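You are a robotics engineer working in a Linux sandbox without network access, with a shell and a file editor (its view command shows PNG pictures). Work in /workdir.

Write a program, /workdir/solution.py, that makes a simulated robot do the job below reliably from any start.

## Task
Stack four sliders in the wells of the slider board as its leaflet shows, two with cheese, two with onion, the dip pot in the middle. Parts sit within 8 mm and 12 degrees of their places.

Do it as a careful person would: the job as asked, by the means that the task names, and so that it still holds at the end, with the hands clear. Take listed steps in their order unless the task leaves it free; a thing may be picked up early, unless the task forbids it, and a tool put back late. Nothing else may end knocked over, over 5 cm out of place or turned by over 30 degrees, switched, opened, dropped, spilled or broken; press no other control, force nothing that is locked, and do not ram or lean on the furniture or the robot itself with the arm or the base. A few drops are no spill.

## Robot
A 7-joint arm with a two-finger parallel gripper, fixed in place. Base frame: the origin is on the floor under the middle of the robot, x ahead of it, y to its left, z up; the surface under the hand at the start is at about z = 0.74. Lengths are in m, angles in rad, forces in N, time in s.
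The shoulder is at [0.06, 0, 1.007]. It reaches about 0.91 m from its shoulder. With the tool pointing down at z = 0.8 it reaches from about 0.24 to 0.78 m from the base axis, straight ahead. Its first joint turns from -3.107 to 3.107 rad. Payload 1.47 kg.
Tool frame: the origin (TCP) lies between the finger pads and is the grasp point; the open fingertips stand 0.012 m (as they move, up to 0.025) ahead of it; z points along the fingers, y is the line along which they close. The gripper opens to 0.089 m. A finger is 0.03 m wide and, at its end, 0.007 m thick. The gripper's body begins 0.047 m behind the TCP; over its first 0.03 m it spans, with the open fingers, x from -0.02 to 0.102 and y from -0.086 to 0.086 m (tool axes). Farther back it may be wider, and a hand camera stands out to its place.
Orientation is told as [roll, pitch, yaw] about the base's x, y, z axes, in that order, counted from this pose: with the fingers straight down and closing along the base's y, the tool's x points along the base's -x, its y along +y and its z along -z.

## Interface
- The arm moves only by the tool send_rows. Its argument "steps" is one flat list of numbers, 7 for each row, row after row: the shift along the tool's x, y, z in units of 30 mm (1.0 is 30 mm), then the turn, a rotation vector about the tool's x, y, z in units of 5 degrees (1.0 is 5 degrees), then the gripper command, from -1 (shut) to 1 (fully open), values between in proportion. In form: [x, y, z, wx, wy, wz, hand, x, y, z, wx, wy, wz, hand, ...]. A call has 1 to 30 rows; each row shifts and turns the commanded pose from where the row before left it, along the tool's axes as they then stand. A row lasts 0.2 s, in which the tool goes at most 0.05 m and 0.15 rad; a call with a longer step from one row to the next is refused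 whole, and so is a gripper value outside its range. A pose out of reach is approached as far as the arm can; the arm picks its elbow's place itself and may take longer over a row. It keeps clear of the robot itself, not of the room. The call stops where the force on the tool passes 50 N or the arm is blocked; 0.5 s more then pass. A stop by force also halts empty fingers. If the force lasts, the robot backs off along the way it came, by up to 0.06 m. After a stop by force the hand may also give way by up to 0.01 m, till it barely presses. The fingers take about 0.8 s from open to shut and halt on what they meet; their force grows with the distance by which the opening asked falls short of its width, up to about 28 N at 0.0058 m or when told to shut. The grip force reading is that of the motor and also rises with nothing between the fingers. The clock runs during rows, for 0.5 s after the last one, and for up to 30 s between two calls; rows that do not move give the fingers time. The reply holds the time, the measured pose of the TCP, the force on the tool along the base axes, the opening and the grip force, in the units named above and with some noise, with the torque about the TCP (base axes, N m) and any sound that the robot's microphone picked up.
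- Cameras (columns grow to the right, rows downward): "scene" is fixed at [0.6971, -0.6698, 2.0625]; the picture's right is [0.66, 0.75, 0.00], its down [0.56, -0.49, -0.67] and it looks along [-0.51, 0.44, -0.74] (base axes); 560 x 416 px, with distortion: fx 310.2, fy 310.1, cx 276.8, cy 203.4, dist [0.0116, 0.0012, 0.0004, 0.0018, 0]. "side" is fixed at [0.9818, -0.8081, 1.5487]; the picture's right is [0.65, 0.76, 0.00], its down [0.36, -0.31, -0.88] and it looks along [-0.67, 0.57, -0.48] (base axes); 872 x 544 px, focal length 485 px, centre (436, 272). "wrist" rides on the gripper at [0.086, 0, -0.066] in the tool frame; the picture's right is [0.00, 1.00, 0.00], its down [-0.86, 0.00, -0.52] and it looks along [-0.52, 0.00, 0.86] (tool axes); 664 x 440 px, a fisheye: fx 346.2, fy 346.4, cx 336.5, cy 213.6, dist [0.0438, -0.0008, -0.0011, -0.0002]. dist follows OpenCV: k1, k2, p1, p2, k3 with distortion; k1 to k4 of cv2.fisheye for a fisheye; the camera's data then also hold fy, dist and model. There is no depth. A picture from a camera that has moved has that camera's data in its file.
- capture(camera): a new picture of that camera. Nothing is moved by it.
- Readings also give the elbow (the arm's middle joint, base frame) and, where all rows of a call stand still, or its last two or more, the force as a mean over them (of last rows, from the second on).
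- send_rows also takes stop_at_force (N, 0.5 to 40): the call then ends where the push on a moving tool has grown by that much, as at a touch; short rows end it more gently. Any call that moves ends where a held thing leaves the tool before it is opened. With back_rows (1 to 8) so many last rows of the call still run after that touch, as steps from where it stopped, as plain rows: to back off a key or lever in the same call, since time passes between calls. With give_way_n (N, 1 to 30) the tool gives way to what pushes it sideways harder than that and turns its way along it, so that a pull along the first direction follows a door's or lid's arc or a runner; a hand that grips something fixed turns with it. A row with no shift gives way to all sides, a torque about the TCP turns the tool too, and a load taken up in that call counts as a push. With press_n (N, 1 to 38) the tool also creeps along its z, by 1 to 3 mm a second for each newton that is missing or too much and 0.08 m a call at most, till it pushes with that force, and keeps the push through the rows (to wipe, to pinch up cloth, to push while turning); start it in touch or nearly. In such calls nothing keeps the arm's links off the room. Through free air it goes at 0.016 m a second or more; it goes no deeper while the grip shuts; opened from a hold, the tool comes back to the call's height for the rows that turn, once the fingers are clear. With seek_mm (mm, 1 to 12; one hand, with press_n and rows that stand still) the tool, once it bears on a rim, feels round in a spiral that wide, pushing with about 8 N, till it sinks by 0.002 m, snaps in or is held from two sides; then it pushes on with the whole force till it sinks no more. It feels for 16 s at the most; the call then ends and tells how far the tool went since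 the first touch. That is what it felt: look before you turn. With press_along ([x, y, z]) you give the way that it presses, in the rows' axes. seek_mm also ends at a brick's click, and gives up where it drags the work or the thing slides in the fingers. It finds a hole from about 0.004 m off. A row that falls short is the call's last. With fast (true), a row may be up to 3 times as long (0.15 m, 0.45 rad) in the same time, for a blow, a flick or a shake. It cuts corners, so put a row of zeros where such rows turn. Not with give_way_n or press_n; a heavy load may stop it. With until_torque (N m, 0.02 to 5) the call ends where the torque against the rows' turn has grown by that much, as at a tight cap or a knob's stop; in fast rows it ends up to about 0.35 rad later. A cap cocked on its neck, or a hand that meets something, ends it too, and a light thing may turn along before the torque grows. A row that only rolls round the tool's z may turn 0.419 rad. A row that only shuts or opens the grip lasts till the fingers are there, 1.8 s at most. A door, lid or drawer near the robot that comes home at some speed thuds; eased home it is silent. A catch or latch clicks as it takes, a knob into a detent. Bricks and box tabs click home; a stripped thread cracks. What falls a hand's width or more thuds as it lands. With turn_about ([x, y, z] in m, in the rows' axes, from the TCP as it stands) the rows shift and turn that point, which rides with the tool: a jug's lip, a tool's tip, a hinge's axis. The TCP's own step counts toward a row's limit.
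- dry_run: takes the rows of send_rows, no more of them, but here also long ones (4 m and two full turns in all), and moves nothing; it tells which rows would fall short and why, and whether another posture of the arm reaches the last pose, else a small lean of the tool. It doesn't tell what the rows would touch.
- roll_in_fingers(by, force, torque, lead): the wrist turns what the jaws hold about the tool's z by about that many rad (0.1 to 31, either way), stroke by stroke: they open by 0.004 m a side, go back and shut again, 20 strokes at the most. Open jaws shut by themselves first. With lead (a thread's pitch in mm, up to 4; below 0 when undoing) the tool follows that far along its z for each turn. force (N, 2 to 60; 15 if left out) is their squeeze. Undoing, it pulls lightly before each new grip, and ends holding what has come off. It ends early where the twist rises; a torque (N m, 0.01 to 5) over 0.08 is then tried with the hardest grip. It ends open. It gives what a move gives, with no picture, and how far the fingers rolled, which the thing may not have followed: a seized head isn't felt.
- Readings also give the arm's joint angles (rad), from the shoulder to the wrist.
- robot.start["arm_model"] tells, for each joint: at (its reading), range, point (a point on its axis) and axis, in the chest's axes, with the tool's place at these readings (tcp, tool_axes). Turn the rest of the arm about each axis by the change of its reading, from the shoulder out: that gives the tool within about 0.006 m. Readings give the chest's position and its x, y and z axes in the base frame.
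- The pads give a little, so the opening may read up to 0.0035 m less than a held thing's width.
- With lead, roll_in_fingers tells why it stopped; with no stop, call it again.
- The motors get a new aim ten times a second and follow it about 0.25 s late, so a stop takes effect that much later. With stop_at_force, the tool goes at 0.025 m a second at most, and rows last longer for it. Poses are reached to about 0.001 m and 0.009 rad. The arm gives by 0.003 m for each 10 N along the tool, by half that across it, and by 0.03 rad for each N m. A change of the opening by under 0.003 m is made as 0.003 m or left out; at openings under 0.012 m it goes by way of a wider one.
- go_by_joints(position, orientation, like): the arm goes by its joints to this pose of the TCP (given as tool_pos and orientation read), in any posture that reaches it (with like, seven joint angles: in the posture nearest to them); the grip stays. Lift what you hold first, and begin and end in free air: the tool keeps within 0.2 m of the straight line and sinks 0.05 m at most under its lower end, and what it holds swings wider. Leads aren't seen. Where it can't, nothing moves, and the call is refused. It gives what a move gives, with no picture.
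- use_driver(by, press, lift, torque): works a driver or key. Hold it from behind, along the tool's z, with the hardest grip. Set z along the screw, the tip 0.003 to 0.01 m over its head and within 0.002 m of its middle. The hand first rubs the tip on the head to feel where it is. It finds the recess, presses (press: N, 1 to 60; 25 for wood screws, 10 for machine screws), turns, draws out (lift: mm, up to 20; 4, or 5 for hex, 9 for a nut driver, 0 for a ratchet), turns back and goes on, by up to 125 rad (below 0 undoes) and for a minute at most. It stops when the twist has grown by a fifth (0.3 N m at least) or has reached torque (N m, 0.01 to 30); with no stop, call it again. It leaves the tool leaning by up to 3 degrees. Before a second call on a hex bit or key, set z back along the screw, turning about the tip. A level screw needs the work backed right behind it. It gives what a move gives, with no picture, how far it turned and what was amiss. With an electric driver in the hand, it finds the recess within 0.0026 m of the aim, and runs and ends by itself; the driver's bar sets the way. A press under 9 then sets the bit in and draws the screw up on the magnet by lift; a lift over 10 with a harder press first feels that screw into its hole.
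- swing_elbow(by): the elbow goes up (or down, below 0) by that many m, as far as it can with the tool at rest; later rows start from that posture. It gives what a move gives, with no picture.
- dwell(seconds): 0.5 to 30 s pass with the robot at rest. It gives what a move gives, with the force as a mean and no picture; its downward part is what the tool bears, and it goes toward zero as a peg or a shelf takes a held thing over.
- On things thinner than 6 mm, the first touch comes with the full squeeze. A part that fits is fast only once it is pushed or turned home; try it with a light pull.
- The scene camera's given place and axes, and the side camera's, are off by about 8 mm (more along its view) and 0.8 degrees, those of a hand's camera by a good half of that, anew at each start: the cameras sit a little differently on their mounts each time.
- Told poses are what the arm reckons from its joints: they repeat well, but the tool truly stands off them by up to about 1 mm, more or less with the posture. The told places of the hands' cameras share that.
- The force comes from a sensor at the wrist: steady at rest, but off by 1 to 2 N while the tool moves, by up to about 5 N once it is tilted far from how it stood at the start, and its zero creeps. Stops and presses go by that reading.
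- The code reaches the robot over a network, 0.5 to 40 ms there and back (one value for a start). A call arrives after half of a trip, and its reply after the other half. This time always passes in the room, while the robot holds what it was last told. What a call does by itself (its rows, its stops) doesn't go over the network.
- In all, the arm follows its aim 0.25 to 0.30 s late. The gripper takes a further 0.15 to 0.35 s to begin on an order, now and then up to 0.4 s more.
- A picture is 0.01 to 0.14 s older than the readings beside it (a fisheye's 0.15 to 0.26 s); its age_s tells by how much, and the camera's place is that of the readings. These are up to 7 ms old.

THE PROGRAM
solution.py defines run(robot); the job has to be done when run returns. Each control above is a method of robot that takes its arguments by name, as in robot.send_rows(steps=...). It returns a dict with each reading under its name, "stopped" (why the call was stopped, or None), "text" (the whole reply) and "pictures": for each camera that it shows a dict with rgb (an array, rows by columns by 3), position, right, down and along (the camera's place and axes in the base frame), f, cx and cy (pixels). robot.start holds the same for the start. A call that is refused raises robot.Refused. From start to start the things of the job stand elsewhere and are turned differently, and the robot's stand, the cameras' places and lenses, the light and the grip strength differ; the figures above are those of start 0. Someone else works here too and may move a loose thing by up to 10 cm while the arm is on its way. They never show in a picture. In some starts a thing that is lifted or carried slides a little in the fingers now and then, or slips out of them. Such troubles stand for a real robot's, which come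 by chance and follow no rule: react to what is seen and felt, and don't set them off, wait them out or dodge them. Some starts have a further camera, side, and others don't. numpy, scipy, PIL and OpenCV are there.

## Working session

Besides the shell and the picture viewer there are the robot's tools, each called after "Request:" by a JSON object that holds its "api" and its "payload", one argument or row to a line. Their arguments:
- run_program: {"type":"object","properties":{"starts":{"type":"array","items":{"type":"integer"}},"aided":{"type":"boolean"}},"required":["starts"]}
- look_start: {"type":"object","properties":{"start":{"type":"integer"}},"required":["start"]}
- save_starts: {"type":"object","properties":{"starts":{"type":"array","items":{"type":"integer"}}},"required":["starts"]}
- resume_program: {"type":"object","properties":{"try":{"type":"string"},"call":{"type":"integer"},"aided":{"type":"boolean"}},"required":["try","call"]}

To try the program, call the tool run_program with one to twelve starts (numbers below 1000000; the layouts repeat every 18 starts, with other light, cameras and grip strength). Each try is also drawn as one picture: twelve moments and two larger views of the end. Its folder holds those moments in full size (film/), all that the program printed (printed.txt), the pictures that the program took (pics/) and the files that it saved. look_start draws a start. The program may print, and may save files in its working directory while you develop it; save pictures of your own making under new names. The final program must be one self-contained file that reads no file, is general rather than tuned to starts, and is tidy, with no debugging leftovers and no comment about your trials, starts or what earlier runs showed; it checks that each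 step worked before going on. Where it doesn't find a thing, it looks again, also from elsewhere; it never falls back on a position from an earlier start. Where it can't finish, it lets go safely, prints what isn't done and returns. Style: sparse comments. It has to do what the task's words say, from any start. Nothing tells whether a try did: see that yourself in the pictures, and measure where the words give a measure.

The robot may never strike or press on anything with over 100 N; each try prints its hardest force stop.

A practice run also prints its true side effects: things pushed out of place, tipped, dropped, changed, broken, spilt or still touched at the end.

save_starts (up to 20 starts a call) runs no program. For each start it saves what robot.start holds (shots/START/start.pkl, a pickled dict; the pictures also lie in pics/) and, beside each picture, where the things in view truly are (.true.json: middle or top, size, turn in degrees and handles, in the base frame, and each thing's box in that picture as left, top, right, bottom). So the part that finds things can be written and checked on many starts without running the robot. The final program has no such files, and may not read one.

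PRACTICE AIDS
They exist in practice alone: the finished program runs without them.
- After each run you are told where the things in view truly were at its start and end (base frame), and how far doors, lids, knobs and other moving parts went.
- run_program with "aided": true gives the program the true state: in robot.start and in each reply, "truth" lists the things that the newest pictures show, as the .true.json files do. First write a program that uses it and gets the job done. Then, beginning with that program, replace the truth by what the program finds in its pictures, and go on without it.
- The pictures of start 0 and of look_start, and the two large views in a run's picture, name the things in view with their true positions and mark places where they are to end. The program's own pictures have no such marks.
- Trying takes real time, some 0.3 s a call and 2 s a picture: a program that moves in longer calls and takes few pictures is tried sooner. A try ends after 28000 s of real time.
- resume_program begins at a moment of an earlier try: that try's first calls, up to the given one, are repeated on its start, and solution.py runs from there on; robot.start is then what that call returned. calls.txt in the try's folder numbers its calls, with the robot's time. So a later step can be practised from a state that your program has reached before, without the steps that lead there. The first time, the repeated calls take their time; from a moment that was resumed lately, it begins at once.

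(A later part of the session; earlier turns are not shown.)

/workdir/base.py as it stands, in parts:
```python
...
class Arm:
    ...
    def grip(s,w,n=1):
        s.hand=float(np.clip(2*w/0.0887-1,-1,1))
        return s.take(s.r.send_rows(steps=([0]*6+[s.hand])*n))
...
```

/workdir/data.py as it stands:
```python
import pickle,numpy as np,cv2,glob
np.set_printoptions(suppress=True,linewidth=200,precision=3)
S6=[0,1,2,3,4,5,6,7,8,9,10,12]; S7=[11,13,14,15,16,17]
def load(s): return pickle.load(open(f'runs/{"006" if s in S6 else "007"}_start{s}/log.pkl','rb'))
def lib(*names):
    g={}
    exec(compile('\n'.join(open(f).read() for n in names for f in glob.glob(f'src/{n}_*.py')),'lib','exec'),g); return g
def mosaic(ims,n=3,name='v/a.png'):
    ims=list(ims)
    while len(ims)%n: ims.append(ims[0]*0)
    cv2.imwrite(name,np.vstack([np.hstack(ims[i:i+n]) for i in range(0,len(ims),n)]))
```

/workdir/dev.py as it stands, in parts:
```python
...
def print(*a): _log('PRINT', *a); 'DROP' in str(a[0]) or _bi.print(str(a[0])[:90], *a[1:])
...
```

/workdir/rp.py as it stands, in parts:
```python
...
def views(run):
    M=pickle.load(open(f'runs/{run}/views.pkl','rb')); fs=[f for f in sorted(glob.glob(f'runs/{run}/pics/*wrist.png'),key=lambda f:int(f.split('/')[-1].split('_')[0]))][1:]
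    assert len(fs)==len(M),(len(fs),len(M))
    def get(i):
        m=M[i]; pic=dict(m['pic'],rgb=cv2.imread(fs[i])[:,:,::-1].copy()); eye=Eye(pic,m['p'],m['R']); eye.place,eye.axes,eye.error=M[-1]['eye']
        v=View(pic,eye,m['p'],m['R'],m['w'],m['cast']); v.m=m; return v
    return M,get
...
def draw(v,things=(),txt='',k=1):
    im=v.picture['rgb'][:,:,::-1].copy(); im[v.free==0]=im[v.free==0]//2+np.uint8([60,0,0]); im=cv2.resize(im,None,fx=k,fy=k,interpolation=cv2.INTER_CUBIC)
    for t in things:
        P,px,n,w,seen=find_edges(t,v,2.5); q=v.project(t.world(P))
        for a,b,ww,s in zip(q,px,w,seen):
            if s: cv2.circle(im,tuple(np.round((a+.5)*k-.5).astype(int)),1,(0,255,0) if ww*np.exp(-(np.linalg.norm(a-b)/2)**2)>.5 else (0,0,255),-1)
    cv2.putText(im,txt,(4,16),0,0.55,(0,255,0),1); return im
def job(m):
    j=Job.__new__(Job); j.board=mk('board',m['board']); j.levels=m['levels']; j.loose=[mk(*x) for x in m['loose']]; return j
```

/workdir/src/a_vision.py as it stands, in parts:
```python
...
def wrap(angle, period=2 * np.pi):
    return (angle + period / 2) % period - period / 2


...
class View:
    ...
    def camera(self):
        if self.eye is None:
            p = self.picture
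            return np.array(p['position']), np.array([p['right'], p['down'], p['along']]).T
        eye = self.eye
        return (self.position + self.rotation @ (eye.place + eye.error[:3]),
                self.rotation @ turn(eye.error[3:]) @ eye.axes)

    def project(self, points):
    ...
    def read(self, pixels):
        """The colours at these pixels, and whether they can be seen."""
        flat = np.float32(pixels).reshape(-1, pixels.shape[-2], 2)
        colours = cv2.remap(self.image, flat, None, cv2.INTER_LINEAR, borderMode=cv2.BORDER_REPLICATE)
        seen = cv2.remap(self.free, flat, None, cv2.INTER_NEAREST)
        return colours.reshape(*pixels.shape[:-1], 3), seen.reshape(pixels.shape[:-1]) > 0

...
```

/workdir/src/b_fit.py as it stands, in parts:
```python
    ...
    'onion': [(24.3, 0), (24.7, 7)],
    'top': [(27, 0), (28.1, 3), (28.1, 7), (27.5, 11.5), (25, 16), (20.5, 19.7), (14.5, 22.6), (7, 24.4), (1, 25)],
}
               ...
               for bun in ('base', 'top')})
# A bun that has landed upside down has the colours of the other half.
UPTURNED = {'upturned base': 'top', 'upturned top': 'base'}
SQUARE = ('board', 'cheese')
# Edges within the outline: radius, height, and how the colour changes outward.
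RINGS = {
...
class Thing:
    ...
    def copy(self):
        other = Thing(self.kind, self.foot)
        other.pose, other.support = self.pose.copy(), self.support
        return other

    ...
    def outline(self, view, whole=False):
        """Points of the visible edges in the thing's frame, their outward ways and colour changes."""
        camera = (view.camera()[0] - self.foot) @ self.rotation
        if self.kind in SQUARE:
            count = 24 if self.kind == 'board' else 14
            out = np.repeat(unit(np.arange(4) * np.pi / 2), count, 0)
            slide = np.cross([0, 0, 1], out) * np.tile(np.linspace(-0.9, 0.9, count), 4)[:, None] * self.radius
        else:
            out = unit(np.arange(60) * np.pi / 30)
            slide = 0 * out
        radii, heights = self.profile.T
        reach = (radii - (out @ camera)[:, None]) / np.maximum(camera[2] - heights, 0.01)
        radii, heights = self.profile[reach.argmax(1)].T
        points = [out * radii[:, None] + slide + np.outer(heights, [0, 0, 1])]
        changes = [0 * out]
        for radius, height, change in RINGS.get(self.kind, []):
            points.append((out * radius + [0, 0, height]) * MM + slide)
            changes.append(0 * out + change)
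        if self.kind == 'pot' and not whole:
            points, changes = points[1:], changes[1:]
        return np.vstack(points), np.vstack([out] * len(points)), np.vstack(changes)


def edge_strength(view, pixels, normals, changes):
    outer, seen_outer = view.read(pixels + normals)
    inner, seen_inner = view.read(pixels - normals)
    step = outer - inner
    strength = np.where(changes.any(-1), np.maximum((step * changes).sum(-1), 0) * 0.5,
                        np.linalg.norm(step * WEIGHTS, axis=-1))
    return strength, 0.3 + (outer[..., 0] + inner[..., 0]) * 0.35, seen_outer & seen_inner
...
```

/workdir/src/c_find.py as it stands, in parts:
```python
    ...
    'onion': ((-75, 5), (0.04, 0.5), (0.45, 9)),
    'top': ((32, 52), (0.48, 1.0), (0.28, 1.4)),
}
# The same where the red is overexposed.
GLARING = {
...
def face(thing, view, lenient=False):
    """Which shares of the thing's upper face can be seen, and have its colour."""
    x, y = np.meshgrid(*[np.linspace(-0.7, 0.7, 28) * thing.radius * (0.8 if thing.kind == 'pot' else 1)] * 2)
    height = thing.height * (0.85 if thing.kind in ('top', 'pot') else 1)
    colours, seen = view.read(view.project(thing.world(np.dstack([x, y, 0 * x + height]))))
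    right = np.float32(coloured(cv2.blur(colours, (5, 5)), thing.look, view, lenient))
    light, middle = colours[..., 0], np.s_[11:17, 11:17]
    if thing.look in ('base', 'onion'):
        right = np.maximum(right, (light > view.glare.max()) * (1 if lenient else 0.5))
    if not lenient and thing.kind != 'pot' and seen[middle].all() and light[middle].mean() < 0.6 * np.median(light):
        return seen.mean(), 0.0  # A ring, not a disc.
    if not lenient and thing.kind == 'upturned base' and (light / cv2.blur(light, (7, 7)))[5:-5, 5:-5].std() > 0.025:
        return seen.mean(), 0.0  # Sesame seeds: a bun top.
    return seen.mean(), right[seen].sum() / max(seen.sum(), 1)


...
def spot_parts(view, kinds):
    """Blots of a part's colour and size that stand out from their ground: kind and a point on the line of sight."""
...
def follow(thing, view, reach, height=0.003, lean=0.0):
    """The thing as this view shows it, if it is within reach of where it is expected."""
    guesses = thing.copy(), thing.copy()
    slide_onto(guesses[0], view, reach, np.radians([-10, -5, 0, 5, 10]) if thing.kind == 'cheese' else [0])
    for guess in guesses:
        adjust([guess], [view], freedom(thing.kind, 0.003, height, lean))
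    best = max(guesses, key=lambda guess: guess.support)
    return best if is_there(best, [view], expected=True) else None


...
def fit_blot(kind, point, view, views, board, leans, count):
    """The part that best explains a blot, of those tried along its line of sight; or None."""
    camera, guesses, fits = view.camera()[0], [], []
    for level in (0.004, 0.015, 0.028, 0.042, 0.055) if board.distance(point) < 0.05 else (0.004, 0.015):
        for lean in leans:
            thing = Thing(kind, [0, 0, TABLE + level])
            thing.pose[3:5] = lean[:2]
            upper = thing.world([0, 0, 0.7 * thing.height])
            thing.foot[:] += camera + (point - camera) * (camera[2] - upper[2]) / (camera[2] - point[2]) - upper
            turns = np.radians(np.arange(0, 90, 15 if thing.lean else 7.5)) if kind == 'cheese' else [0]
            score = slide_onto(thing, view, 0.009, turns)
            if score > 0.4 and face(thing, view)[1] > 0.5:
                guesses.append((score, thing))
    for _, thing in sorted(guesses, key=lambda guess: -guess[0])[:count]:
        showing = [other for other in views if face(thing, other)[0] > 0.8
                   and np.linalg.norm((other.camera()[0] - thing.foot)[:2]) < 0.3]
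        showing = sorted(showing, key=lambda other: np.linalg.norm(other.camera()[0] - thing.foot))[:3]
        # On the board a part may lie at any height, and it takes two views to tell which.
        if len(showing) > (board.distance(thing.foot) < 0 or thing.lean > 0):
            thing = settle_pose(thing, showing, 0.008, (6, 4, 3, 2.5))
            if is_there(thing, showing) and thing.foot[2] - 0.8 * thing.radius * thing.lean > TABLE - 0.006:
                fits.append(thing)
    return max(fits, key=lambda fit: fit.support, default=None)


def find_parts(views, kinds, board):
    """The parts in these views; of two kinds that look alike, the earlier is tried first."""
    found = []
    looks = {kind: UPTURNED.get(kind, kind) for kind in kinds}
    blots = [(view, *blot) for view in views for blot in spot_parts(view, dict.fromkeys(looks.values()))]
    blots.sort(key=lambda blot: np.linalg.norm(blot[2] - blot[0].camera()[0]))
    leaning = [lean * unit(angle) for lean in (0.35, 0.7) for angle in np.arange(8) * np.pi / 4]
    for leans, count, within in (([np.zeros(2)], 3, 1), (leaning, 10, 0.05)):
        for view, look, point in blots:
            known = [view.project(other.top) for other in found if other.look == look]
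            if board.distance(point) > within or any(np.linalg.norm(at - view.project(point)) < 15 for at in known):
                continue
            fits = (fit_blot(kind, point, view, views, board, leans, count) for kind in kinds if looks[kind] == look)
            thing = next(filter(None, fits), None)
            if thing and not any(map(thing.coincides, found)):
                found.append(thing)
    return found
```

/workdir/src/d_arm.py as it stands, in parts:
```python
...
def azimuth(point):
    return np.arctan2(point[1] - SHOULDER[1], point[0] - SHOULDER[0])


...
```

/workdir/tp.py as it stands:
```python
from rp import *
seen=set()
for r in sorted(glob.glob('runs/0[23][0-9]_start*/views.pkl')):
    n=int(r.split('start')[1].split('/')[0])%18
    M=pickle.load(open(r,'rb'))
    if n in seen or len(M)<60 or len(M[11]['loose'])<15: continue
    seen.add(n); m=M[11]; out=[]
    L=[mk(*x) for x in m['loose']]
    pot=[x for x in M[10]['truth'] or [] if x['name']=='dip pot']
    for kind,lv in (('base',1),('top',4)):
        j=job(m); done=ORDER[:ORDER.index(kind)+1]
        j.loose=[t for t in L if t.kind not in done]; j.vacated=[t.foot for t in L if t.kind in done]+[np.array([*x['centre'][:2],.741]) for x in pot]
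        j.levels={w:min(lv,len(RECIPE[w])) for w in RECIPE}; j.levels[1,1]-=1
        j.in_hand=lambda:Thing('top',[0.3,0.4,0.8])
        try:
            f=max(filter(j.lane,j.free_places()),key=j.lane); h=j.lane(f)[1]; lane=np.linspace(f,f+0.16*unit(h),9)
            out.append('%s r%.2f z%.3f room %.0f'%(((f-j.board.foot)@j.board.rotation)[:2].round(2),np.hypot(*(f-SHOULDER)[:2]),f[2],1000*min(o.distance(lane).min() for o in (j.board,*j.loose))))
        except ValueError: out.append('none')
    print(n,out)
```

View /workdir/v/a.png

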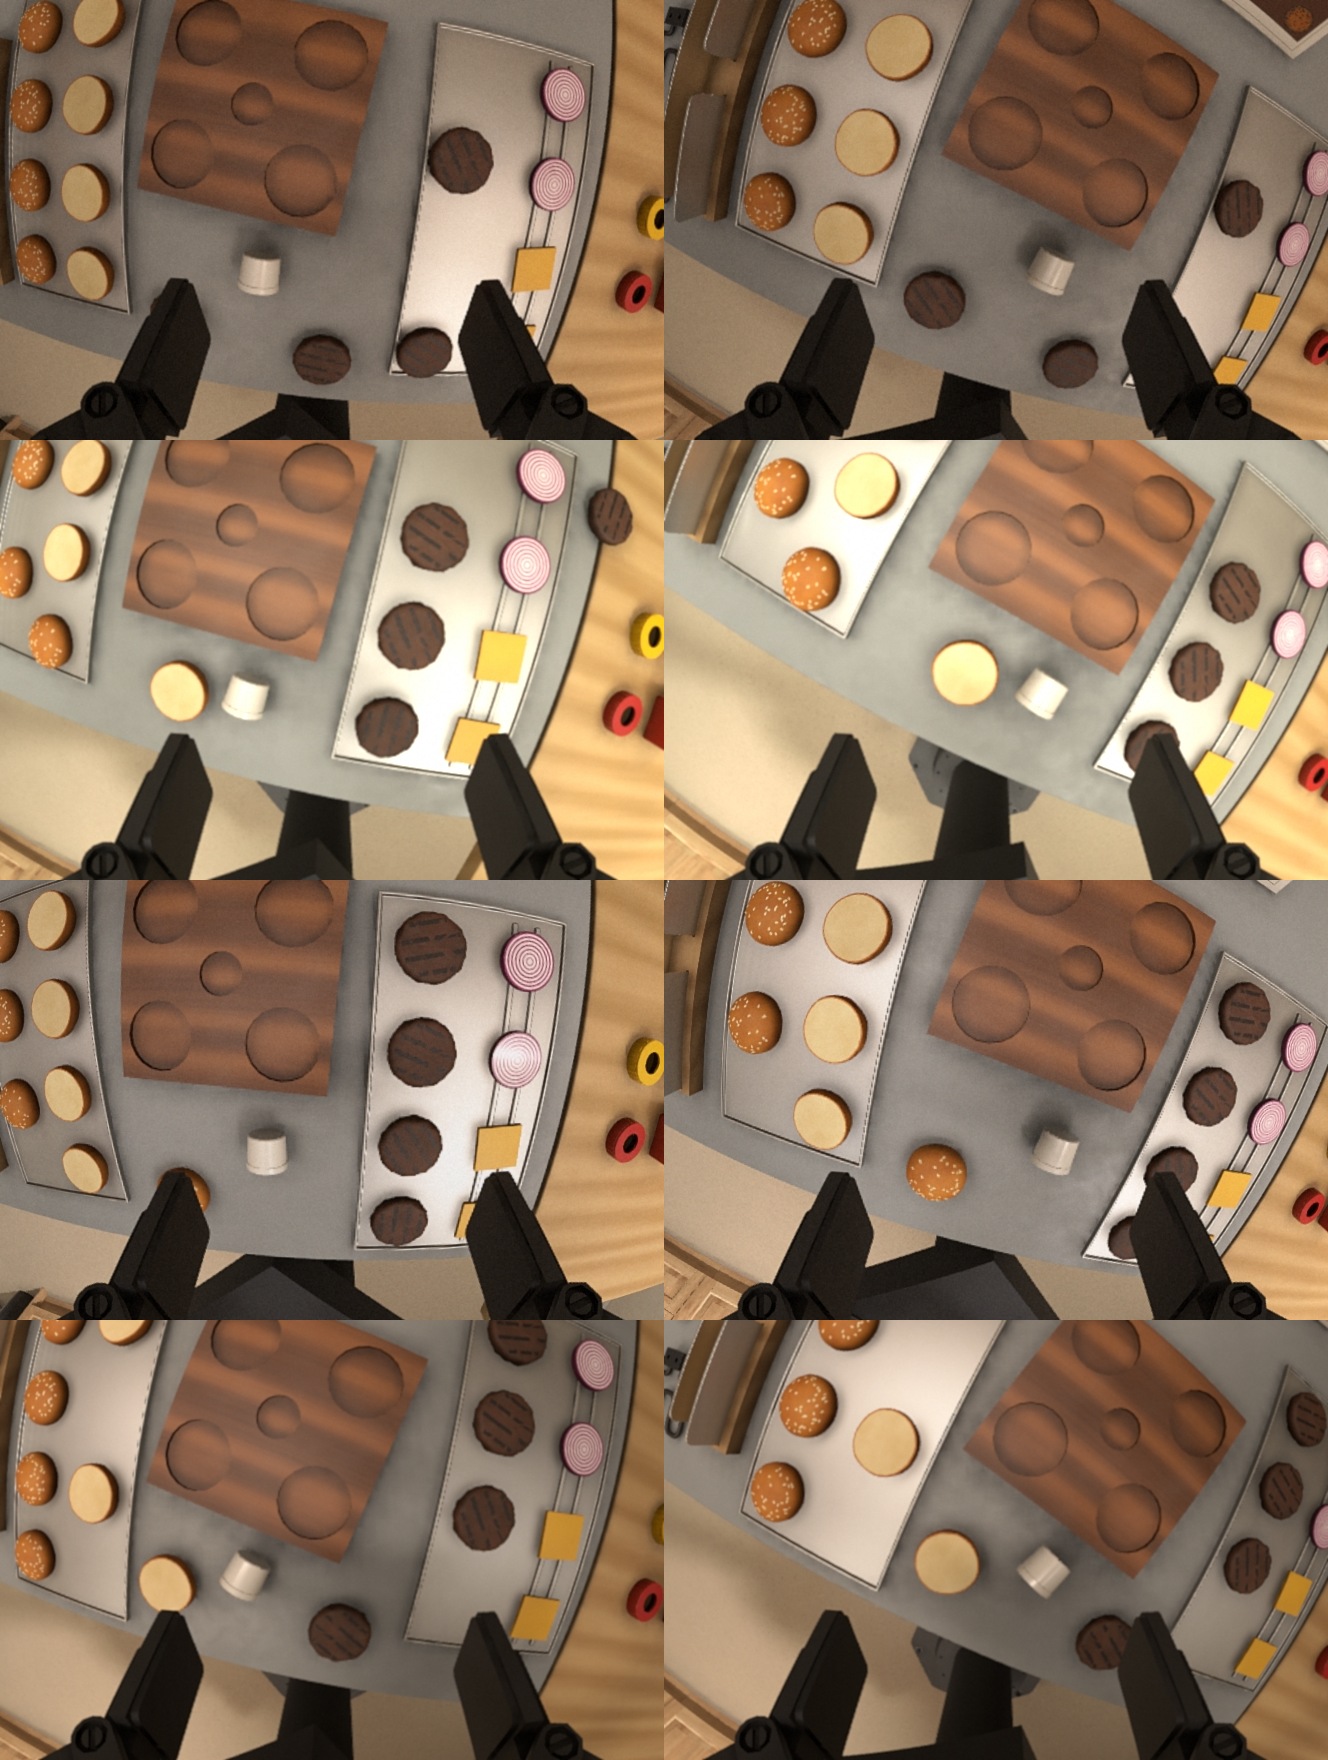

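```bash
cd /workdir && grep -n "TURNAT" runs/048_start1/trace.txt; awk '/TURNAT/{c++} c==1' runs/048_start1/trace.txt | head -70 | cut -c1-190; cat runs/048_start1/printed.txt | tail -8
```

```text
226: 196.9 TURNAT
318: 293.2 TURNAT
764: 658.6 TURNAT
965: 845.7 TURNAT
 196.9 TURNAT
 196.9 REST [0.129 0.49  0.74 ] lean 0
 198.0    . 137 [0.0219, 0.5865, 0.8116] [0.0, 0.003, -1.506] F [-0.2, -0.4, 0.1] w 0.0552 3.7 q 1.6 0.6 0.1 1.7 -0.1 0.8 0.0 
 199.8    . 138 [0.1294, 0.491, 0.8122] [-0.004, 0.004, -1.712] F [-0.3, -0.3, 0.4] w 0.0552 3.8 q 1.4 0.3 0.0 2.1 -0.0 0.7 0.0 
 205.2    . 139 [0.1293, 0.4913, 0.7674] [-0.002, 0.002, -1.712] F [-0.2, 0.0, 0.4] w 0.0552 3.7 q 1.4 0.4 0.0 2.1 -0.0 0.6 0.0 stopped in row 24: the force on the tool changed by as much as
 205.2 LETGO base [129.2, 490.9, 739.0] lean 0.1 sup 0.90 ERR [1.2, -0.1, -1.0] tilt 0
 206.5    . 140 [0.1293, 0.4913, 0.7674] [-0.002, 0.002, -1.712] F [-0.3, 0.0, 0.0] w 0.0704 0.1 q 1.4 0.4 0.0 2.1 -0.0 0.6 0.0 
 207.6    . 141 [0.1293, 0.4913, 0.7674] [-0.002, 0.002, -1.712] F [-0.2, -0.1, 0.1] w 0.0704 0.1 q 1.4 0.4 0.0 2.1 -0.0 0.6 0.0 
 209.1    . 142 [0.129, 0.4907, 0.8796] [-0.002, 0.004, -1.712] F [-0.2, 0.0, -0.1] w 0.0704 0.1 q 1.4 0.2 0.1 2.1 -0.0 0.9 0.0 
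 215.2    . 143 [0.1258, 0.4828, 0.8804] [0.0, -0.8, 1.136] F [-0.5, -0.2, 0.5] w 0.0704 0.1 q 1.2 0.0 0.1 2.4 -2.0 0.2 -0.9 
 219.7    . 144 [0.1258, 0.4828, 0.7899] [-0.002, -0.798, 1.13] F [0.1, -0.4, 0.5] w 0.0704 0.0 q 1.3 0.3 0.1 2.4 -2.4 0.4 -0.5 
 221.7    . 145 [0.1255, 0.4824, 0.7714] [-0.002, -0.798, 1.13] F [-0.2, -0.1, 0.2] w 0.0704 0.1 q 1.3 0.3 0.1 2.4 -2.5 0.4 -0.4 
 224.3    . 146 [0.1256, 0.4823, 0.7726] [-0.003, -0.798, 1.131] F [-0.1, -0.3, 0.1] w 0.054 9.5 q 1.3 0.3 0.1 2.4 -2.5 0.4 -0.4 
 225.3    . 147 [0.1256, 0.4823, 0.7727] [-0.005, -0.797, 1.131] F [-0.2, -0.5, 0.6] w 0.054 9.5 q 1.3 0.3 0.1 2.4 -2.4 0.4 -0.4 
 226.3    . 148 [0.1256, 0.4823, 0.7726] [-0.003, -0.797, 1.131] F [-0.1, -0.3, 0.3] w 0.0545 3.1 q 1.3 0.3 0.1 2.4 -2.5 0.4 -0.4 
 227.4    . 149 [0.1256, 0.4823, 0.7726] [-0.003, -0.797, 1.131] F [-0.1, -0.4, 0.3] w 0.0545 1.9 q 1.3 0.3 0.1 2.4 -2.5 0.4 -0.4 
 228.4    . 150 [0.1256, 0.4823, 0.7726] [-0.003, -0.797, 1.131] F [-0.2, -0.3, 0.4] w 0.0545 2.4 q 1.3 0.3 0.1 2.4 -2.5 0.4 -0.4 
 230.0    . 151 [0.1258, 0.4818, 0.8804] [-0.004, -0.796, 1.129] F [-0.1, -0.3, 0.1] w 0.0545 2.3 q 1.3 -0.0 0.1 2.5 -2.0 0.2 -0.9 
 230.0 UNWIND [1.323, -0.002, 0.068, 2.454, -2.004, 0.209, -0.942]
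 236.1    . 152 [0.1294, 0.4897, 0.88] [-0.004, 0.003, -1.71] F [-0.3, 0.1, -0.1] w 0.0545 2.4 q 1.4 0.2 0.1 2.1 -0.0 0.9 0.0 
 236.8    . 153 [0.1288, 0.4899, 0.8797] [-0.004, 0.003, -1.709] F [0.0, 0.0, 0.0] w 0.0545 2.5 q 1.4 0.2 0.1 2.1 -0.0 0.9 0.0 
 239.2    . 154 [0.1298, 0.4901, 0.8806] [0.017, 1.175, -1.696] F [0.5, 0.4, -0.7] w 0.0545 2.9 q 1.4 0.4 -0.0 2.7 0.0 -1.2 -0.0 
 243.9    . 155 [0.1292, 0.4903, 0.7755] [0.019, 1.176, -1.695] F [0.4, 0.5, -0.2] w 0.0545 2.9 q 1.4 0.9 0.0 2.5 0.0 -1.5 -0.0 
 243.9 LETGO base [134.5, 524.4, 780.1] lean 113.0 sup 0.00 ERR [0.5, 1.1, 0.9] tilt 113
 245.5    . 156 [0.1291, 0.4903, 0.7755] [0.019, 1.176, -1.695] F [0.3, 0.5, 0.0] w 0.0704 0.1 q 1.4 0.9 0.0 2.5 0.0 -1.5 -0.0 
 246.5    . 157 [0.1291, 0.4903, 0.7755] [0.019, 1.176, -1.695] F [0.4, 0.4, 0.0] w 0.0704 0.2 q 1.4 0.9 0.0 2.5 0.0 -1.5 -0.0 
 248.0    . 158 [0.129, 0.489, 0.8794] [0.018, 1.174, -1.698] F [0.2, 0.3, -0.1] w 0.0704 0.0 q 1.4 0.4 0.0 2.7 0.0 -1.2 -0.0 
 250.4    . 159 [0.1297, 0.49, 0.8804] [-0.003, 0.0, -1.714] F [0.0, -0.4, 0.2] w 0.0704 0.0 q 1.4 0.2 0.0 2.1 -0.0 0.9 0.0 
 251.7    . 160 [0.189, 0.4797, 0.9429] [-0.002, 0.331, -1.827] F [0.0, -0.3, 0.5] w 0.0888 0.0 q 1.3 -0.1 -0.0 2.3 0.0 0.6 -0.0 
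 252.8    . 161 [0.1892, 0.4798, 0.943] [-0.001, 0.33, -1.827] F [0.0, -0.2, 0.5] w 0.0888 0.1 q 1.3 -0.1 -0.0 2.3 0.0 0.6 -0.0 
 252.8 PIC 29
 253.9    . 163 [0.0706, 0.4966, 0.9432] [0.003, 0.337, -1.594] F [0.3, -0.4, 0.2] w 0.0888 0.0 q 1.4 -0.1 0.1 2.3 0.0 0.6 -0.0 
 255.0    . 164 [0.0708, 0.4968, 0.9429] [0.002, 0.337, -1.594] F [0.3, -0.3, 0.2] w 0.0888 0.0 q 1.4 -0.1 0.1 2.3 0.0 0.6 -0.0 
 255.0 PIC 30
 255.0 STOCK cheese [367.3, 326.9, 747.7] lean 0.0 sup 0.96 ERR [0.3, -0.1, -0.8] tilt 0 dyaw -0.2
 255.0 STOCK cheese [307.3, 269.6, 747.6] lean 0.0 sup 0.90 ERR [0.3, 0.6, -0.9] tilt 0 dyaw -0.1
 255.0 STOCK top [145.8, 819.2, 742.7] lean 0.0 sup 0.96 ERR [60.8, 58.2, -0.8] tilt 0
 255.0 STOCK top [85.3, 762.1, 742.9] lean 0.0 sup 0.95 ERR [0.3, 1.1, -0.6] tilt 0
 255.0 STOCK patty [363.6, 225.3, 740.4] lean 0.0 sup 0.90 ERR [0.6, 1.3, 0.4] tilt 0
 255.0 STOCK upturned base [128.9, 490.4, 739.1] lean 0.0 sup 0.93
 255.0 STOCK top [-35.8, 648.2, 742.8] lean 0.0 sup 0.95 ERR [0.2, 1.2, -0.7] tilt 0
 255.0 STOCK patty [303.8, 390.0, 748.8] lean 0.0 sup 0.92 ERR [-5.2, 3.0, 4.8] tilt 0
 255.0 STOCK patty [368.8, 445.1, 743.9] lean 0.0 sup 0.97 ERR [-0.2, 0.1, -0.1] tilt 0
 255.0 STOCK patty [235.1, 330.0, 744.2] lean 0.0 sup 0.89 ERR [0.1, 1.0, 0.2] tilt 0
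 255.0 STOCK top [23.9, 705.5, 742.0] lean 0.0 sup 0.96 ERR [-0.1, 1.5, -1.5] tilt 0
 255.0 STOCK onion [423.2, 386.9, 753.2] lean 0.0 sup 0.89 ERR [-3.8, 2.9, 4.7] tilt 0
 255.0 STOCK onion [482.4, 443.3, 753.0] lean 0.0 sup 0.83 ERR [55.4, 59.3, 4.5] tilt 0
 255.0 PRINT Trying again: DROP.
 262.4    . 166 [0.1316, 0.4982, 0.9415] [-0.006, 0.351, -1.709] F [-0.1, 0.1, 0.2] w 0.0888 0.0 q 1.4 -0.1 0.1 2.3 0.0 0.5 -0.0 
 263.5    . 167 [0.1313, 0.4981, 0.9417] [-0.004, 0.352, -1.709] F [0.0, -0.1, 0.2] w 0.0888 0.0 q 1.4 -0.1 0.1 2.3 0.0 0.5 -0.0 
 263.5 PIC 31
 264.7    . 169 [0.0127, 0.5004, 0.9418] [0.005, 0.348, -1.475] F [0.0, 0.3, 0.1] w 0.0888 0.0 q 1.4 -0.1 0.2 2.3 0.0 0.5 -0.0 
 265.7    . 170 [0.0128, 0.5006, 0.9421] [0.003, 0.35, -1.475] F [0.1, 0.1, 0.3] w 0.0888 0.1 q 1.4 -0.1 0.2 2.3 0.0 0.5 -0.0 
 265.7 PIC 32
 265.7 STOCK cheese [367.3, 326.9, 747.7] lean 0.0 sup 0.96 ERR [0.3, -0.1, -0.8] tilt 0 dyaw -0.2
 265.7 STOCK cheese [307.3, 269.6, 747.6] lean 0.0 sup 0.90 ERR [0.3, 0.6, -0.9] tilt 0 dyaw -0.1
 265.7 STOCK top [145.8, 819.2, 742.7] lean 0.0 sup 0.96 ERR [60.8, 58.2, -0.8] tilt 0
 265.7 STOCK top [85.3, 762.1, 742.9] lean 0.0 sup 0.95 ERR [0.3, 1.1, -0.6] tilt 0
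 265.7 STOCK patty [363.6, 225.3, 740.4] lean 0.0 sup 0.90 ERR [0.6, 1.3, 0.4] tilt 0
 265.7 STOCK patty [303.8, 390.0, 748.8] lean 0.0 sup 0.92 ERR [-5.2, 3.0, 4.8] tilt 0
 265.7 STOCK patty [235.1, 330.0, 744.2] lean 0.0 sup 0.89 ERR [0.1, 1.0, 0.2] tilt 0
 265.7 STOCK top [23.9, 705.5, 742.0] lean 0.0 sup 0.96 ERR [-0.1, 1.5, -1.5] tilt 0
 265.7 STOCK onion [423.2, 386.9, 753.2] lean 0.0 sup 0.89 ERR [-3.8, 2.9, 4.7] tilt 0
 265.7 STOCK onion [482.4, 443.3, 753.0] lean 0.0 sup 0.83 ERR [55.4, 59.3, 4.5] tilt 0
 265.7 STOCK upturned base [128.8, 490.7, 739.7] lean 0.0 sup 0.90
 265.7 STOCK top [-35.8, 648.6, 743.0] lean 0.0 sup 0.95 ERR [0.2, 1.6, -0.5] tilt 0
 265.7 STOCK patty [369.6, 444.6, 742.5] lean 0.0 sup 0.97 ERR [0.6, -0.4, -1.5] tilt 0
 275.9    . 172 [0.2568, 0.5533, 0.9081] [-0.002, 0.419, -1.911] F [-0.1, 0.2, 0.8] w 0.0888 0.1 q 1.2 0.2 0.0 2.1 -0.0 0.4 0.0 
 277.0    . 173 [0.2568, 0.5528, 0.9075] [0.002, 0.419, -1.911] F [0.1, -0.2, 0.3] w 0.0888 0.0 q 1.2 0.2 0.0 2.1 -0.0 0.4 0.0 
 277.0 PIC 33
Done: four sliders and the dip pot are on the board.
```

```bash
cd /workdir && sed -n '/GRIPPED/,/PIC 13/p' runs/049_start7/trace.txt | cut -c1-210 | head -30; echo; sed -n '/GRIPPED/,/PIC 13/p' runs/031_start216/trace.txt 2>/dev/null | cut -c1-210 | head -30; grep -l "dip pot slipped" runs/*/printed.txt
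```

```text
  67.6 GRIPPED 0.0344 5.6
  68.8    . 45 [0.2874, 0.3723, 0.8112] [-0.002, 0.007, -2.119] F [0.1, 0.1, -0.2] w 0.0344 6.0 q 1.4 0.2 -0.4 2.4 0.1 0.6 -0.1 
  70.2    . 46 [0.3196, 0.4217, 0.8112] [0.002, 0.012, -2.119] F [0.3, -0.1, 0.2] w 0.032 0.0 q 1.4 0.3 -0.3 2.1 0.2 0.7 -0.1 stopped in row 3: the held thing left the tool; the commanded pose is 
  71.2    . 47 [0.3196, 0.4217, 0.8112] [0.002, 0.012, -2.119] F [0.3, -0.1, 0.4] w 0.032 0.0 q 1.4 0.3 -0.3 2.1 0.2 0.7 -0.1 
  72.2    . 48 [0.3196, 0.4217, 0.8112] [0.002, 0.012, -2.119] F [0.2, -0.1, 0.1] w 0.032 0.1 q 1.4 0.3 -0.3 2.1 0.2 0.7 -0.1 
  73.3    . 49 [0.3196, 0.4217, 0.8112] [0.002, 0.012, -2.119] F [0.4, -0.1, 0.3] w 0.032 0.0 q 1.4 0.3 -0.3 2.1 0.2 0.7 -0.1 
  73.3 PRINT Trying again: the dip pot slipped out of the fingers.
  74.3    . 50 [0.3196, 0.4217, 0.8112] [0.002, 0.012, -2.119] F [0.3, -0.1, 0.2] w 0.032 0.0 q 1.4 0.3 -0.3 2.1 0.2 0.7 -0.1 
  75.3    . 51 [0.3196, 0.4217, 0.8112] [0.002, 0.012, -2.119] F [0.3, -0.1, 0.1] w 0.032 0.0 q 1.4 0.3 -0.3 2.1 0.2 0.7 -0.1 
  76.4    . 52 [0.3196, 0.4217, 0.8112] [0.002, 0.012, -2.119] F [0.3, -0.1, 0.2] w 0.032 0.0 q 1.4 0.3 -0.3 2.1 0.2 0.7 -0.1 
  77.5    . 53 [0.3199, 0.4216, 0.8796] [0.002, 0.014, -2.119] F [0.2, 0.0, 0.0] w 0.032 0.0 q 1.4 0.2 -0.4 2.1 0.1 0.9 -0.1 
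  78.9    . 54 [0.3695, 0.3893, 0.9426] [-0.002, 0.337, -2.239] F [0.8, 0.0, 0.2] w 0.0888 0.1 q 1.3 -0.1 -0.4 2.3 -0.1 0.6 0.0 
  80.0    . 55 [0.3695, 0.3894, 0.9426] [0.0, 0.335, -2.239] F [0.5, -0.1, 0.0] w 0.0888 0.1 q 1.3 -0.1 -0.4 2.3 -0.1 0.6 0.0 
  80.0 PIC 13

runs/011_start3/printed.txt
runs/017_start11/printed.txt
runs/031_start216/printed.txt
runs/048_start8/printed.txt
runs/049_start7/printed.txt
```

```bash
cd /workdir && cat > x7.py <<'E'
from rp import *
ims=[]
for r in ('049_start7','049_start12','049_start13','037_start6'):
    M,get=views(r); row=[]
    for i in range(13,len(M)):
        v=get(i); T=[x for x in v.m['truth'] if x['name']=='dip pot']
        if not T: continue
        c=np.array(T[0]['centre']); px=v.project(c); d=np.linalg.norm(v.camera()[0]-c)
        if not(40<px[0]<620 and 40<px[1]<400) or not v.free[int(px[1]),int(px[0])] or len(row)>=8: continue
        x,y=np.meshgrid(*[np.linspace(-.01,.01,9)]*2); col,seen=v.read(v.project(c+np.dstack([x,y,0*x+.012])))
        l,rr,yy=np.moveaxis(col,-1,0); hue=np.degrees(np.arctan2(yy,rr)); sat=np.hypot(rr,yy)/l
        print(r,i,'d %.2f'%d,'light',np.percentile(l,[10,50,90]).round(2),'hue',np.percentile(hue,[10,50,90]).round(0),'sat',np.percentile(sat,[10,50,90]).round(3),'glare',v.glare.round(2))
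        s=int(0.04/d*346); row.append(cv2.resize(cv2.getRectSubPix(v.picture['rgb'][:,:,::-1].copy(),(2*s,2*s),tuple(map(float,px))),(200,200),interpolation=cv2.INTER_CUBIC))
    ims+=row+[row[0]*0]*(8-len(row))
mosaic(ims,8)
E
python x7.py
```

```text
049_start7 13 d 0.30 light [1.38 1.55 1.66] hue [34. 47. 57.] sat [0.029 0.034 0.047] glare [1.9  2.09 2.32]
049_start7 14 d 0.30 light [1.13 1.44 1.56] hue [37. 48. 55.] sat [0.031 0.043 0.071] glare [1.94 2.13 2.36]
049_start7 15 d 0.30 light [1.33 1.54 1.74] hue [32. 47. 58.] sat [0.018 0.035 0.048] glare [1.86 2.05 2.28]
049_start7 17 d 0.41 light [1.3  1.53 1.79] hue [-64.  46.  59.] sat [0.009 0.033 0.051] glare [1.86 2.05 2.28]
049_start7 20 d 0.33 light [1.25 1.46 1.52] hue [40. 47. 56.] sat [0.032 0.041 0.061] glare [1.94 2.13 2.37]
049_start7 21 d 0.39 light [1.34 1.46 1.65] hue [26. 43. 55.] sat [0.012 0.034 0.042] glare [1.83 2.02 2.24]
049_start7 22 d 0.51 light [1.35 1.47 1.5 ] hue [48. 57. 64.] sat [0.045 0.055 0.077] glare [2.21 2.43 2.7 ]
049_start7 30 d 0.34 light [1.3  1.52 1.61] hue [38. 48. 56.] sat [0.032 0.038 0.046] glare [1.77 1.94 2.16]
049_start12 13 d 0.30 light [1.39 1.51 1.59] hue [ 0. 89. 90.] sat [0.    0.001 0.043] glare [1.36 1.4  1.55]
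049_start12 14 d 0.29 light [1.32 1.49 1.57] hue [ 0. 88. 90.] sat [0.    0.    0.037] glare [1.29 1.34 1.48]
049_start12 15 d 0.30 light [1.31 1.45 1.5 ] hue [ 0. 52. 90.] sat [0.    0.    0.025] glare [1.24 1.28 1.41]
049_start12 17 d 0.41 light [1.29 1.43 1.55] hue [46. 89. 90.] sat [0.    0.006 0.045] glare [1.31 1.35 1.5 ]
049_start12 20 d 0.33 light [1.37 1.55 1.62] hue [47. 90. 90.] sat [0.    0.016 0.049] glare [1.42 1.47 1.63]
049_start12 21 d 0.38 light [1.33 1.47 1.55] hue [ 0. 73. 90.] sat [0.    0.    0.032] glare [1.28 1.33 1.47]
049_start12 23 d 0.45 light [1.25 1.46 1.51] hue [48. 84. 90.] sat [0.003 0.026 0.054] glare [1.37 1.41 1.57]
049_start12 30 d 0.34 light [1.38 1.5  1.51] hue [-45.   0.  90.] sat [0.    0.    0.005] glare [1.24 1.28 1.42]
049_start13 13 d 0.30 light [1.36 1.5  1.54] hue [45. 56. 69.] sat [0.019 0.029 0.055] glare [1.68 1.78 1.9 ]
049_start13 14 d 0.30 light [1.09 1.3  1.4 ] hue [39. 46. 53.] sat [0.043 0.054 0.069] glare [1.61 1.71 1.82]
049_start13 15 d 0.30 light [1.29 1.43 1.62] hue [-88.  48.  61.] sat [0.011 0.043 0.065] glare [1.71 1.82 1.94]
049_start13 20 d 0.32 light [1.08 1.33 1.47] hue [38. 48. 55.] sat [0.032 0.05  0.073] glare [1.64 1.75 1.86]
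049_start13 21 d 0.39 light [1.32 1.47 1.61] hue [-86.  54.  67.] sat [0.008 0.029 0.042] glare [1.58 1.68 1.8 ]
049_start13 30 d 0.35 light [1.38 1.56 1.59] hue [46. 56. 65.] sat [0.028 0.04  0.054] glare [1.73 1.84 1.97]
049_start13 31 d 0.35 light [1.18 1.36 1.46] hue [43. 48. 55.] sat [0.04  0.051 0.065] glare [1.59 1.69 1.81]
049_start13 32 d 0.32 light [1.36 1.49 1.57] hue [46. 56. 67.] sat [0.016 0.032 0.052] glare [1.6  1.7  1.81]
037_start6 13 d 0.30 light [1.38 1.57 1.79] hue [41. 46. 50.] sat [0.03 0.05 0.06] glare [1.88 2.04 2.25]
037_start6 14 d 0.29 light [1.23 1.46 1.58] hue [40. 46. 51.] sat [0.041 0.053 0.07 ] glare [1.95 2.11 2.33]
037_start6 15 d 0.29 light [1.41 1.56 1.66] hue [42. 45. 49.] sat [0.044 0.05  0.056] glare [1.78 1.93 2.12]
037_start6 17 d 0.41 light [1.32 1.47 1.56] hue [41. 46. 49.] sat [0.043 0.049 0.058] glare [1.69 1.83 2.02]
037_start6 20 d 0.32 light [1.41 1.61 1.7 ] hue [41. 45. 50.] sat [0.044 0.051 0.061] glare [2.04 2.22 2.45]
037_start6 21 d 0.38 light [1.3  1.52 1.75] hue [43. 47. 60.] sat [0.014 0.047 0.058] glare [1.67 1.81 2.  ]
037_start6 23 d 0.47 light [1.3  1.53 1.67] hue [40. 43. 47.] sat [0.037 0.044 0.055] glare [1.89 2.05 2.26]
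037_start6 30 d 0.33 light [1.34 1.55 1.58] hue [42. 47. 49.] sat [0.047 0.051 0.057] glare [1.72 1.86 2.06]
```

View /workdir/v/a.png

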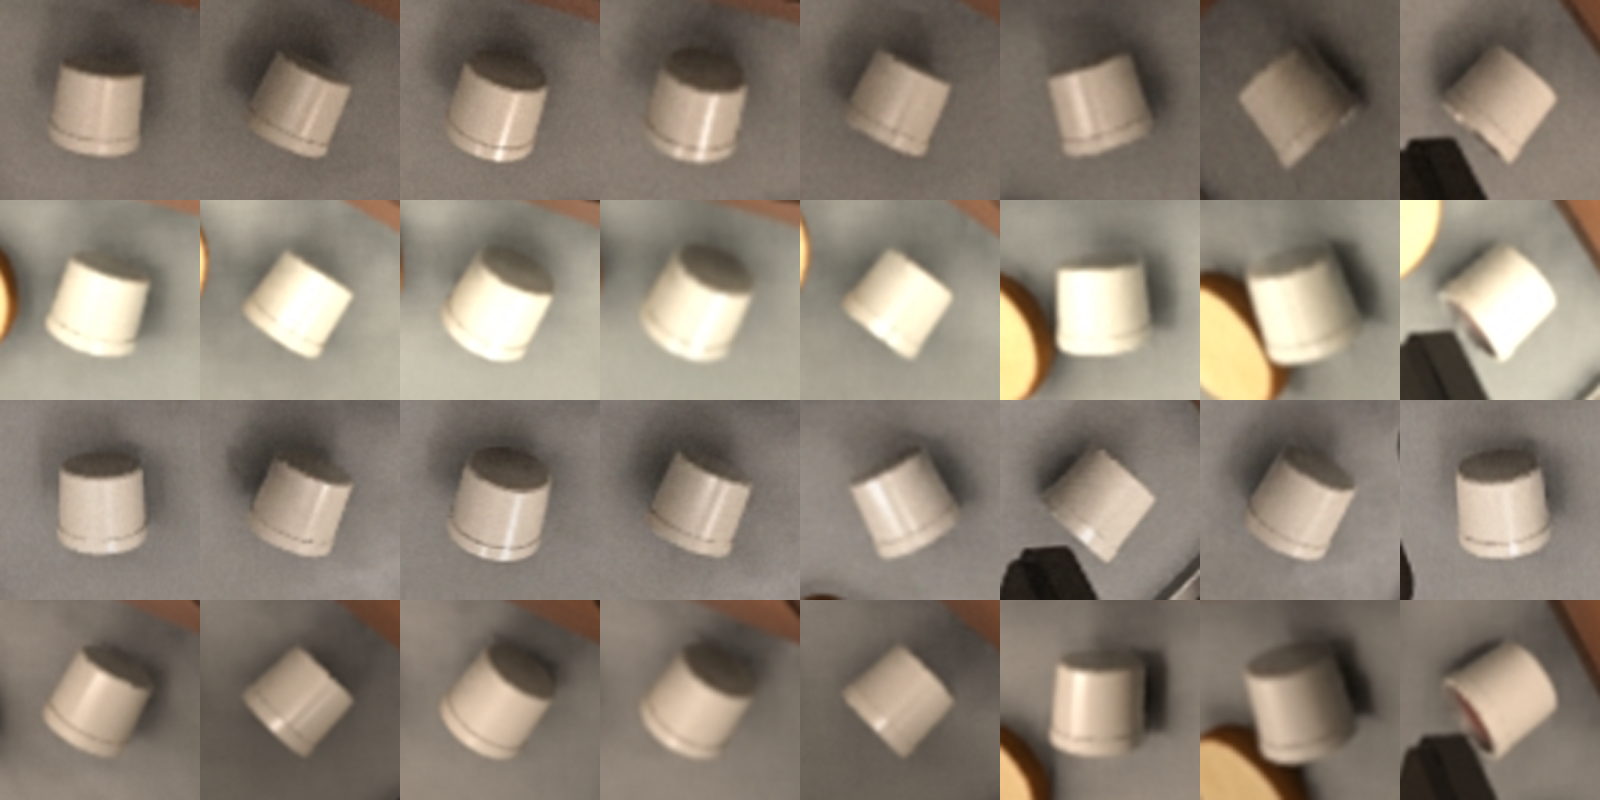

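```bash
cd /workdir && sed -i 's/upturned/overturned/g; s/UPTURNED/OVERTURNED/g' src/*.py dev.py es.py ts.py tp.py 2>/dev/null; python - <<'E'
import re
def sub(f,a,b,n=1):
    s=open(f).read(); assert s.count(a)>=1,(f,a); open(f,'w').write(s.replace(a,b) if n==0 else s.replace(a,b,n))
f='src/b_fit.py'
sub(f,"""    'top': [(27, 0), (28.1, 3)""","""    'overturned pot': [(17, 0), (17, 33.5)],
    'top': [(27, 0), (28.1, 3)""")
sub(f,"""# A bun that has landed upside down has the colours of the other half.
OVERTURNED = {'overturned base': 'top', 'overturned top': 'base'}
SQUARE = ('board', 'cheese')
""","""# How a part looks that has landed badly: a bun upside down has the colours of the other half.
OVERTURNED = {'overturned base': 'top', 'overturned top': 'base', 'overturned pot': 'overturned pot'}
SQUARE = ('board', 'cheese', 'overturned pot')
# The turn after which a part that isn't round offers the same grip.
PERIODS = {'cheese': np.pi / 2, 'overturned pot': np.pi}
""")
sub(f,"""            slide = 0 * out
        radii, heights""","""            slide = 0 * out
        if self.kind == 'overturned pot':
            return self.flank(camera, out + slide / self.radius), out, 0 * out + (-1, 0, 0)
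        radii, heights""")
sub(f,"""        return np.vstack(points), np.vstack([out] * len(points)), np.vstack(changes)
""","""        return np.vstack(points), np.vstack([out] * len(points)), np.vstack(changes)

    def flank(self, camera, square):
        \"\"\"A unit square's points, bent onto the visible flank of a pot that lies with its mouth toward its x.\"\"\"
        along, across, sight = square[:, 0], square[:, 1], camera[1:] - [0, self.radius]
        angle = np.arctan2(*sight) + across * np.arccos(self.radius / np.hypot(*sight))
        y, z = (0.0166 + 0.0012 * along) * [np.sin(angle), np.cos(angle)]
        return np.stack([0.015 * along - 0.085 * z, y, 0.0166 + 0.0012 * along + z], -1)
""")
f='src/c_find.py'
sub(f,"""    'top': ((32, 52), (0.48, 1.0), (0.28, 1.4)),
""","""    'top': ((32, 52), (0.48, 1.0), (0.28, 1.4)),
    'overturned pot': ((-180, 180), (0, 0.11), (1.12, 9)),
""")
sub(f,"(0.8 if thing.kind == 'pot' else 1)] * 2)","(0.8 if 'pot' in thing.kind else 1)] * 2)")
sub(f,"thing.kind in ('top', 'pot') else 1)","thing.kind in ('top', 'pot', 'overturned pot') else 1)")
sub(f,"if thing.kind == 'cheese' else [0])","if thing.kind in PERIODS else [0])")
sub(f,"""            turns = np.radians(np.arange(0, 90, 15 if thing.lean else 7.5)) if kind == 'cheese' else [0]
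""","""            turns = {'cheese': np.radians(np.arange(0, 90, 15 if thing.lean else 7.5)),
                     'overturned pot': np.radians(np.arange(0, 360, 15))}.get(kind, [0])
""")
E
cat ts.py; cat es.py
cat > x8.py <<'E'
from rp import *
import time
ims=[]
for r in ('049_start7','049_start12','049_start13','037_start6'):
    M,get=views(r)
    for ids in ((13,14),(15,16,17,18,19,20,21)):
        V=[get(i) for i in ids]; j=job(V[0].m); t0=time.process_time()
        F=find_parts(V,['overturned pot'],j.board); T=[x for x in V[0].m['truth'] if x['name']=='dip pot'][0]
        print(r,ids,'%.1fs'%(time.process_time()-t0),'blots',[len(list(spot_parts(v,['overturned pot']))) for v in V])
        for f in F: print('   ',((f.middle-T['centre'])*1000).round(1),'sup %.2f lean %.0f yaw-az %.0f'%(f.support,np.degrees(f.lean),np.degrees(wrap(f.pose[5]-azimuth(f.foot)))))
        if F:
            v=V[0]; px=v.project(F[0].middle)*3; ims.append(cv2.getRectSubPix(draw(v,F,k=3),(300,300),tuple(map(float,px))))
mosaic(ims,4)
E
python x8.py
```

```text
# replay take_stock on given pictures
from rp import *
import sys
for a in sys.argv[1:]:
    run,pics=a.split(':'); M,get=views(run); pics=[int(x) for x in pics.split(',')]
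    j=job(M[pics[-1]]); j.loose=[]; j.take_stock([get(i) for i in pics])
    print(a,[(t.kind,(t.foot*1000).round().tolist(),round(float(t.support),2),round(float(np.degrees(t.lean)))) for t in j.loose], len(j.loose))
# evaluate take_stock on survey pictures under extra gain
from rp import *
import sys,time,os
from multiprocessing import Pool
K = {'dip pot': 'pot', 'bun base': 'base', 'grilled patty': 'patty', 'cheese square': 'cheese', 'onion slice': 'onion', 'bun top': 'top'}
N=dict(pot=1,base=4,patty=4,onion=2,cheese=2,top=4)
def one(a):
    run,gain=a; cv2.setNumThreads(1)
    M,get=views(run); 
    idx=[i for i in range(len(M)) if not M[i]['loose']][-6:] if False else range(5,11)
    vs=[]
    for i in idx:
        v=get(i); m=M[i]; pic=dict(v.picture,rgb=np.clip(v.picture['rgb']*gain,0,255).astype(np.uint8))
        vs.append(View(pic,v.eye,m['p'],m['R'],m['w'],m['cast']))
    j=job(M[11]); j.levels=dict.fromkeys(RECIPE,0); j.loose=[]; t0=time.process_time(); j.take_stock(vs)
    T=[(K[x['name']],np.array(x['centre'])) for x in M[10]['truth'] if x['name'] in K]
    c=Counter(t.kind for t in j.loose); odd=[]
    for t in j.loose:
        d=[np.hypot(*(p-t.foot)[:2]) for k,p in T if k==t.kind]; o=[np.hypot(*(p-t.foot)[:2]) for k,p in T if k!=t.kind]
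        if (min(d)>0.008 and (t.kind not in('onion','top') or min(d)>0.15 or min(o)<0.02)): odd.append((t.kind,(t.foot*1000).round().tolist(),round(t.support,2)))
    diff={k:c[k]-n for k,n in N.items() if c[k]!=n}
    return run,gain,diff,odd,time.process_time()-t0
if __name__=='__main__':
    gains=[float(g) for g in sys.argv[1].split(',')]
    runs=[r.split('/')[-1] for g in sys.argv[2:] for r in sorted(glob.glob('runs/'+g)) if '022_start33' not in r and '023_start42' not in r]
    tot=Counter();tt=0
    with Pool(2) as p:
        for run,gain,diff,odd,t in p.imap(one,[(r,g) for g in gains for r in runs]):
            if diff or odd: print(run,gain,diff,odd,flush=True)
            tot[gain,'miss']+=-sum(min(x,0) for x in diff.values()); tot[gain,'odd']+=len(odd); tt=max(tt,t)
    print(len(runs),dict(tot),tt)
049_start7 (13, 14) 13.0s blots [7, 15]
    [-0.6 -0.3  1.1] sup 0.85 lean 0 yaw-az 162
049_start7 (15, 16, 17, 18, 19, 20, 21) 47.5s blots [10, 17, 25, 28, 15, 13, 8]
    [-0.7 -0.1  0.9] sup 0.84 lean 0 yaw-az 163
049_start12 (13, 14) 45.0s blots [13, 16]
    [-0.1 -0.7  0.2] sup 0.90 lean 0 yaw-az 152
049_start12 (15, 16, 17, 18, 19, 20, 21) 93.4s blots [15, 20, 33, 24, 12, 14, 14]
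    [-0.3 -0.9 -0.3] sup 0.84 lean 0 yaw-az 151
049_start13 (13, 14) 39.3s blots [15, 18]
    [ 0.4 -0.6  0.1] sup 0.81 lean 0 yaw-az 169
049_start13 (15, 16, 17, 18, 19, 20, 21) 84.3s blots [11, 19, 27, 29, 15, 18, 11]
    [ 0.  -1.  -0.6] sup 0.85 lean 0 yaw-az 169
037_start6 (13, 14) 39.0s blots [15, 12]
    [ 0.1  0.  -0.7] sup 0.86 lean 0 yaw-az 141
037_start6 (15, 16, 17, 18, 19, 20, 21) 89.3s blots [16, 10, 18, 25, 11, 12, 10]
    [-0.1  0.2  0. ] sup 0.82 lean 0 yaw-az 140lib:252: RuntimeWarning: invalid value encountered in arccos
```

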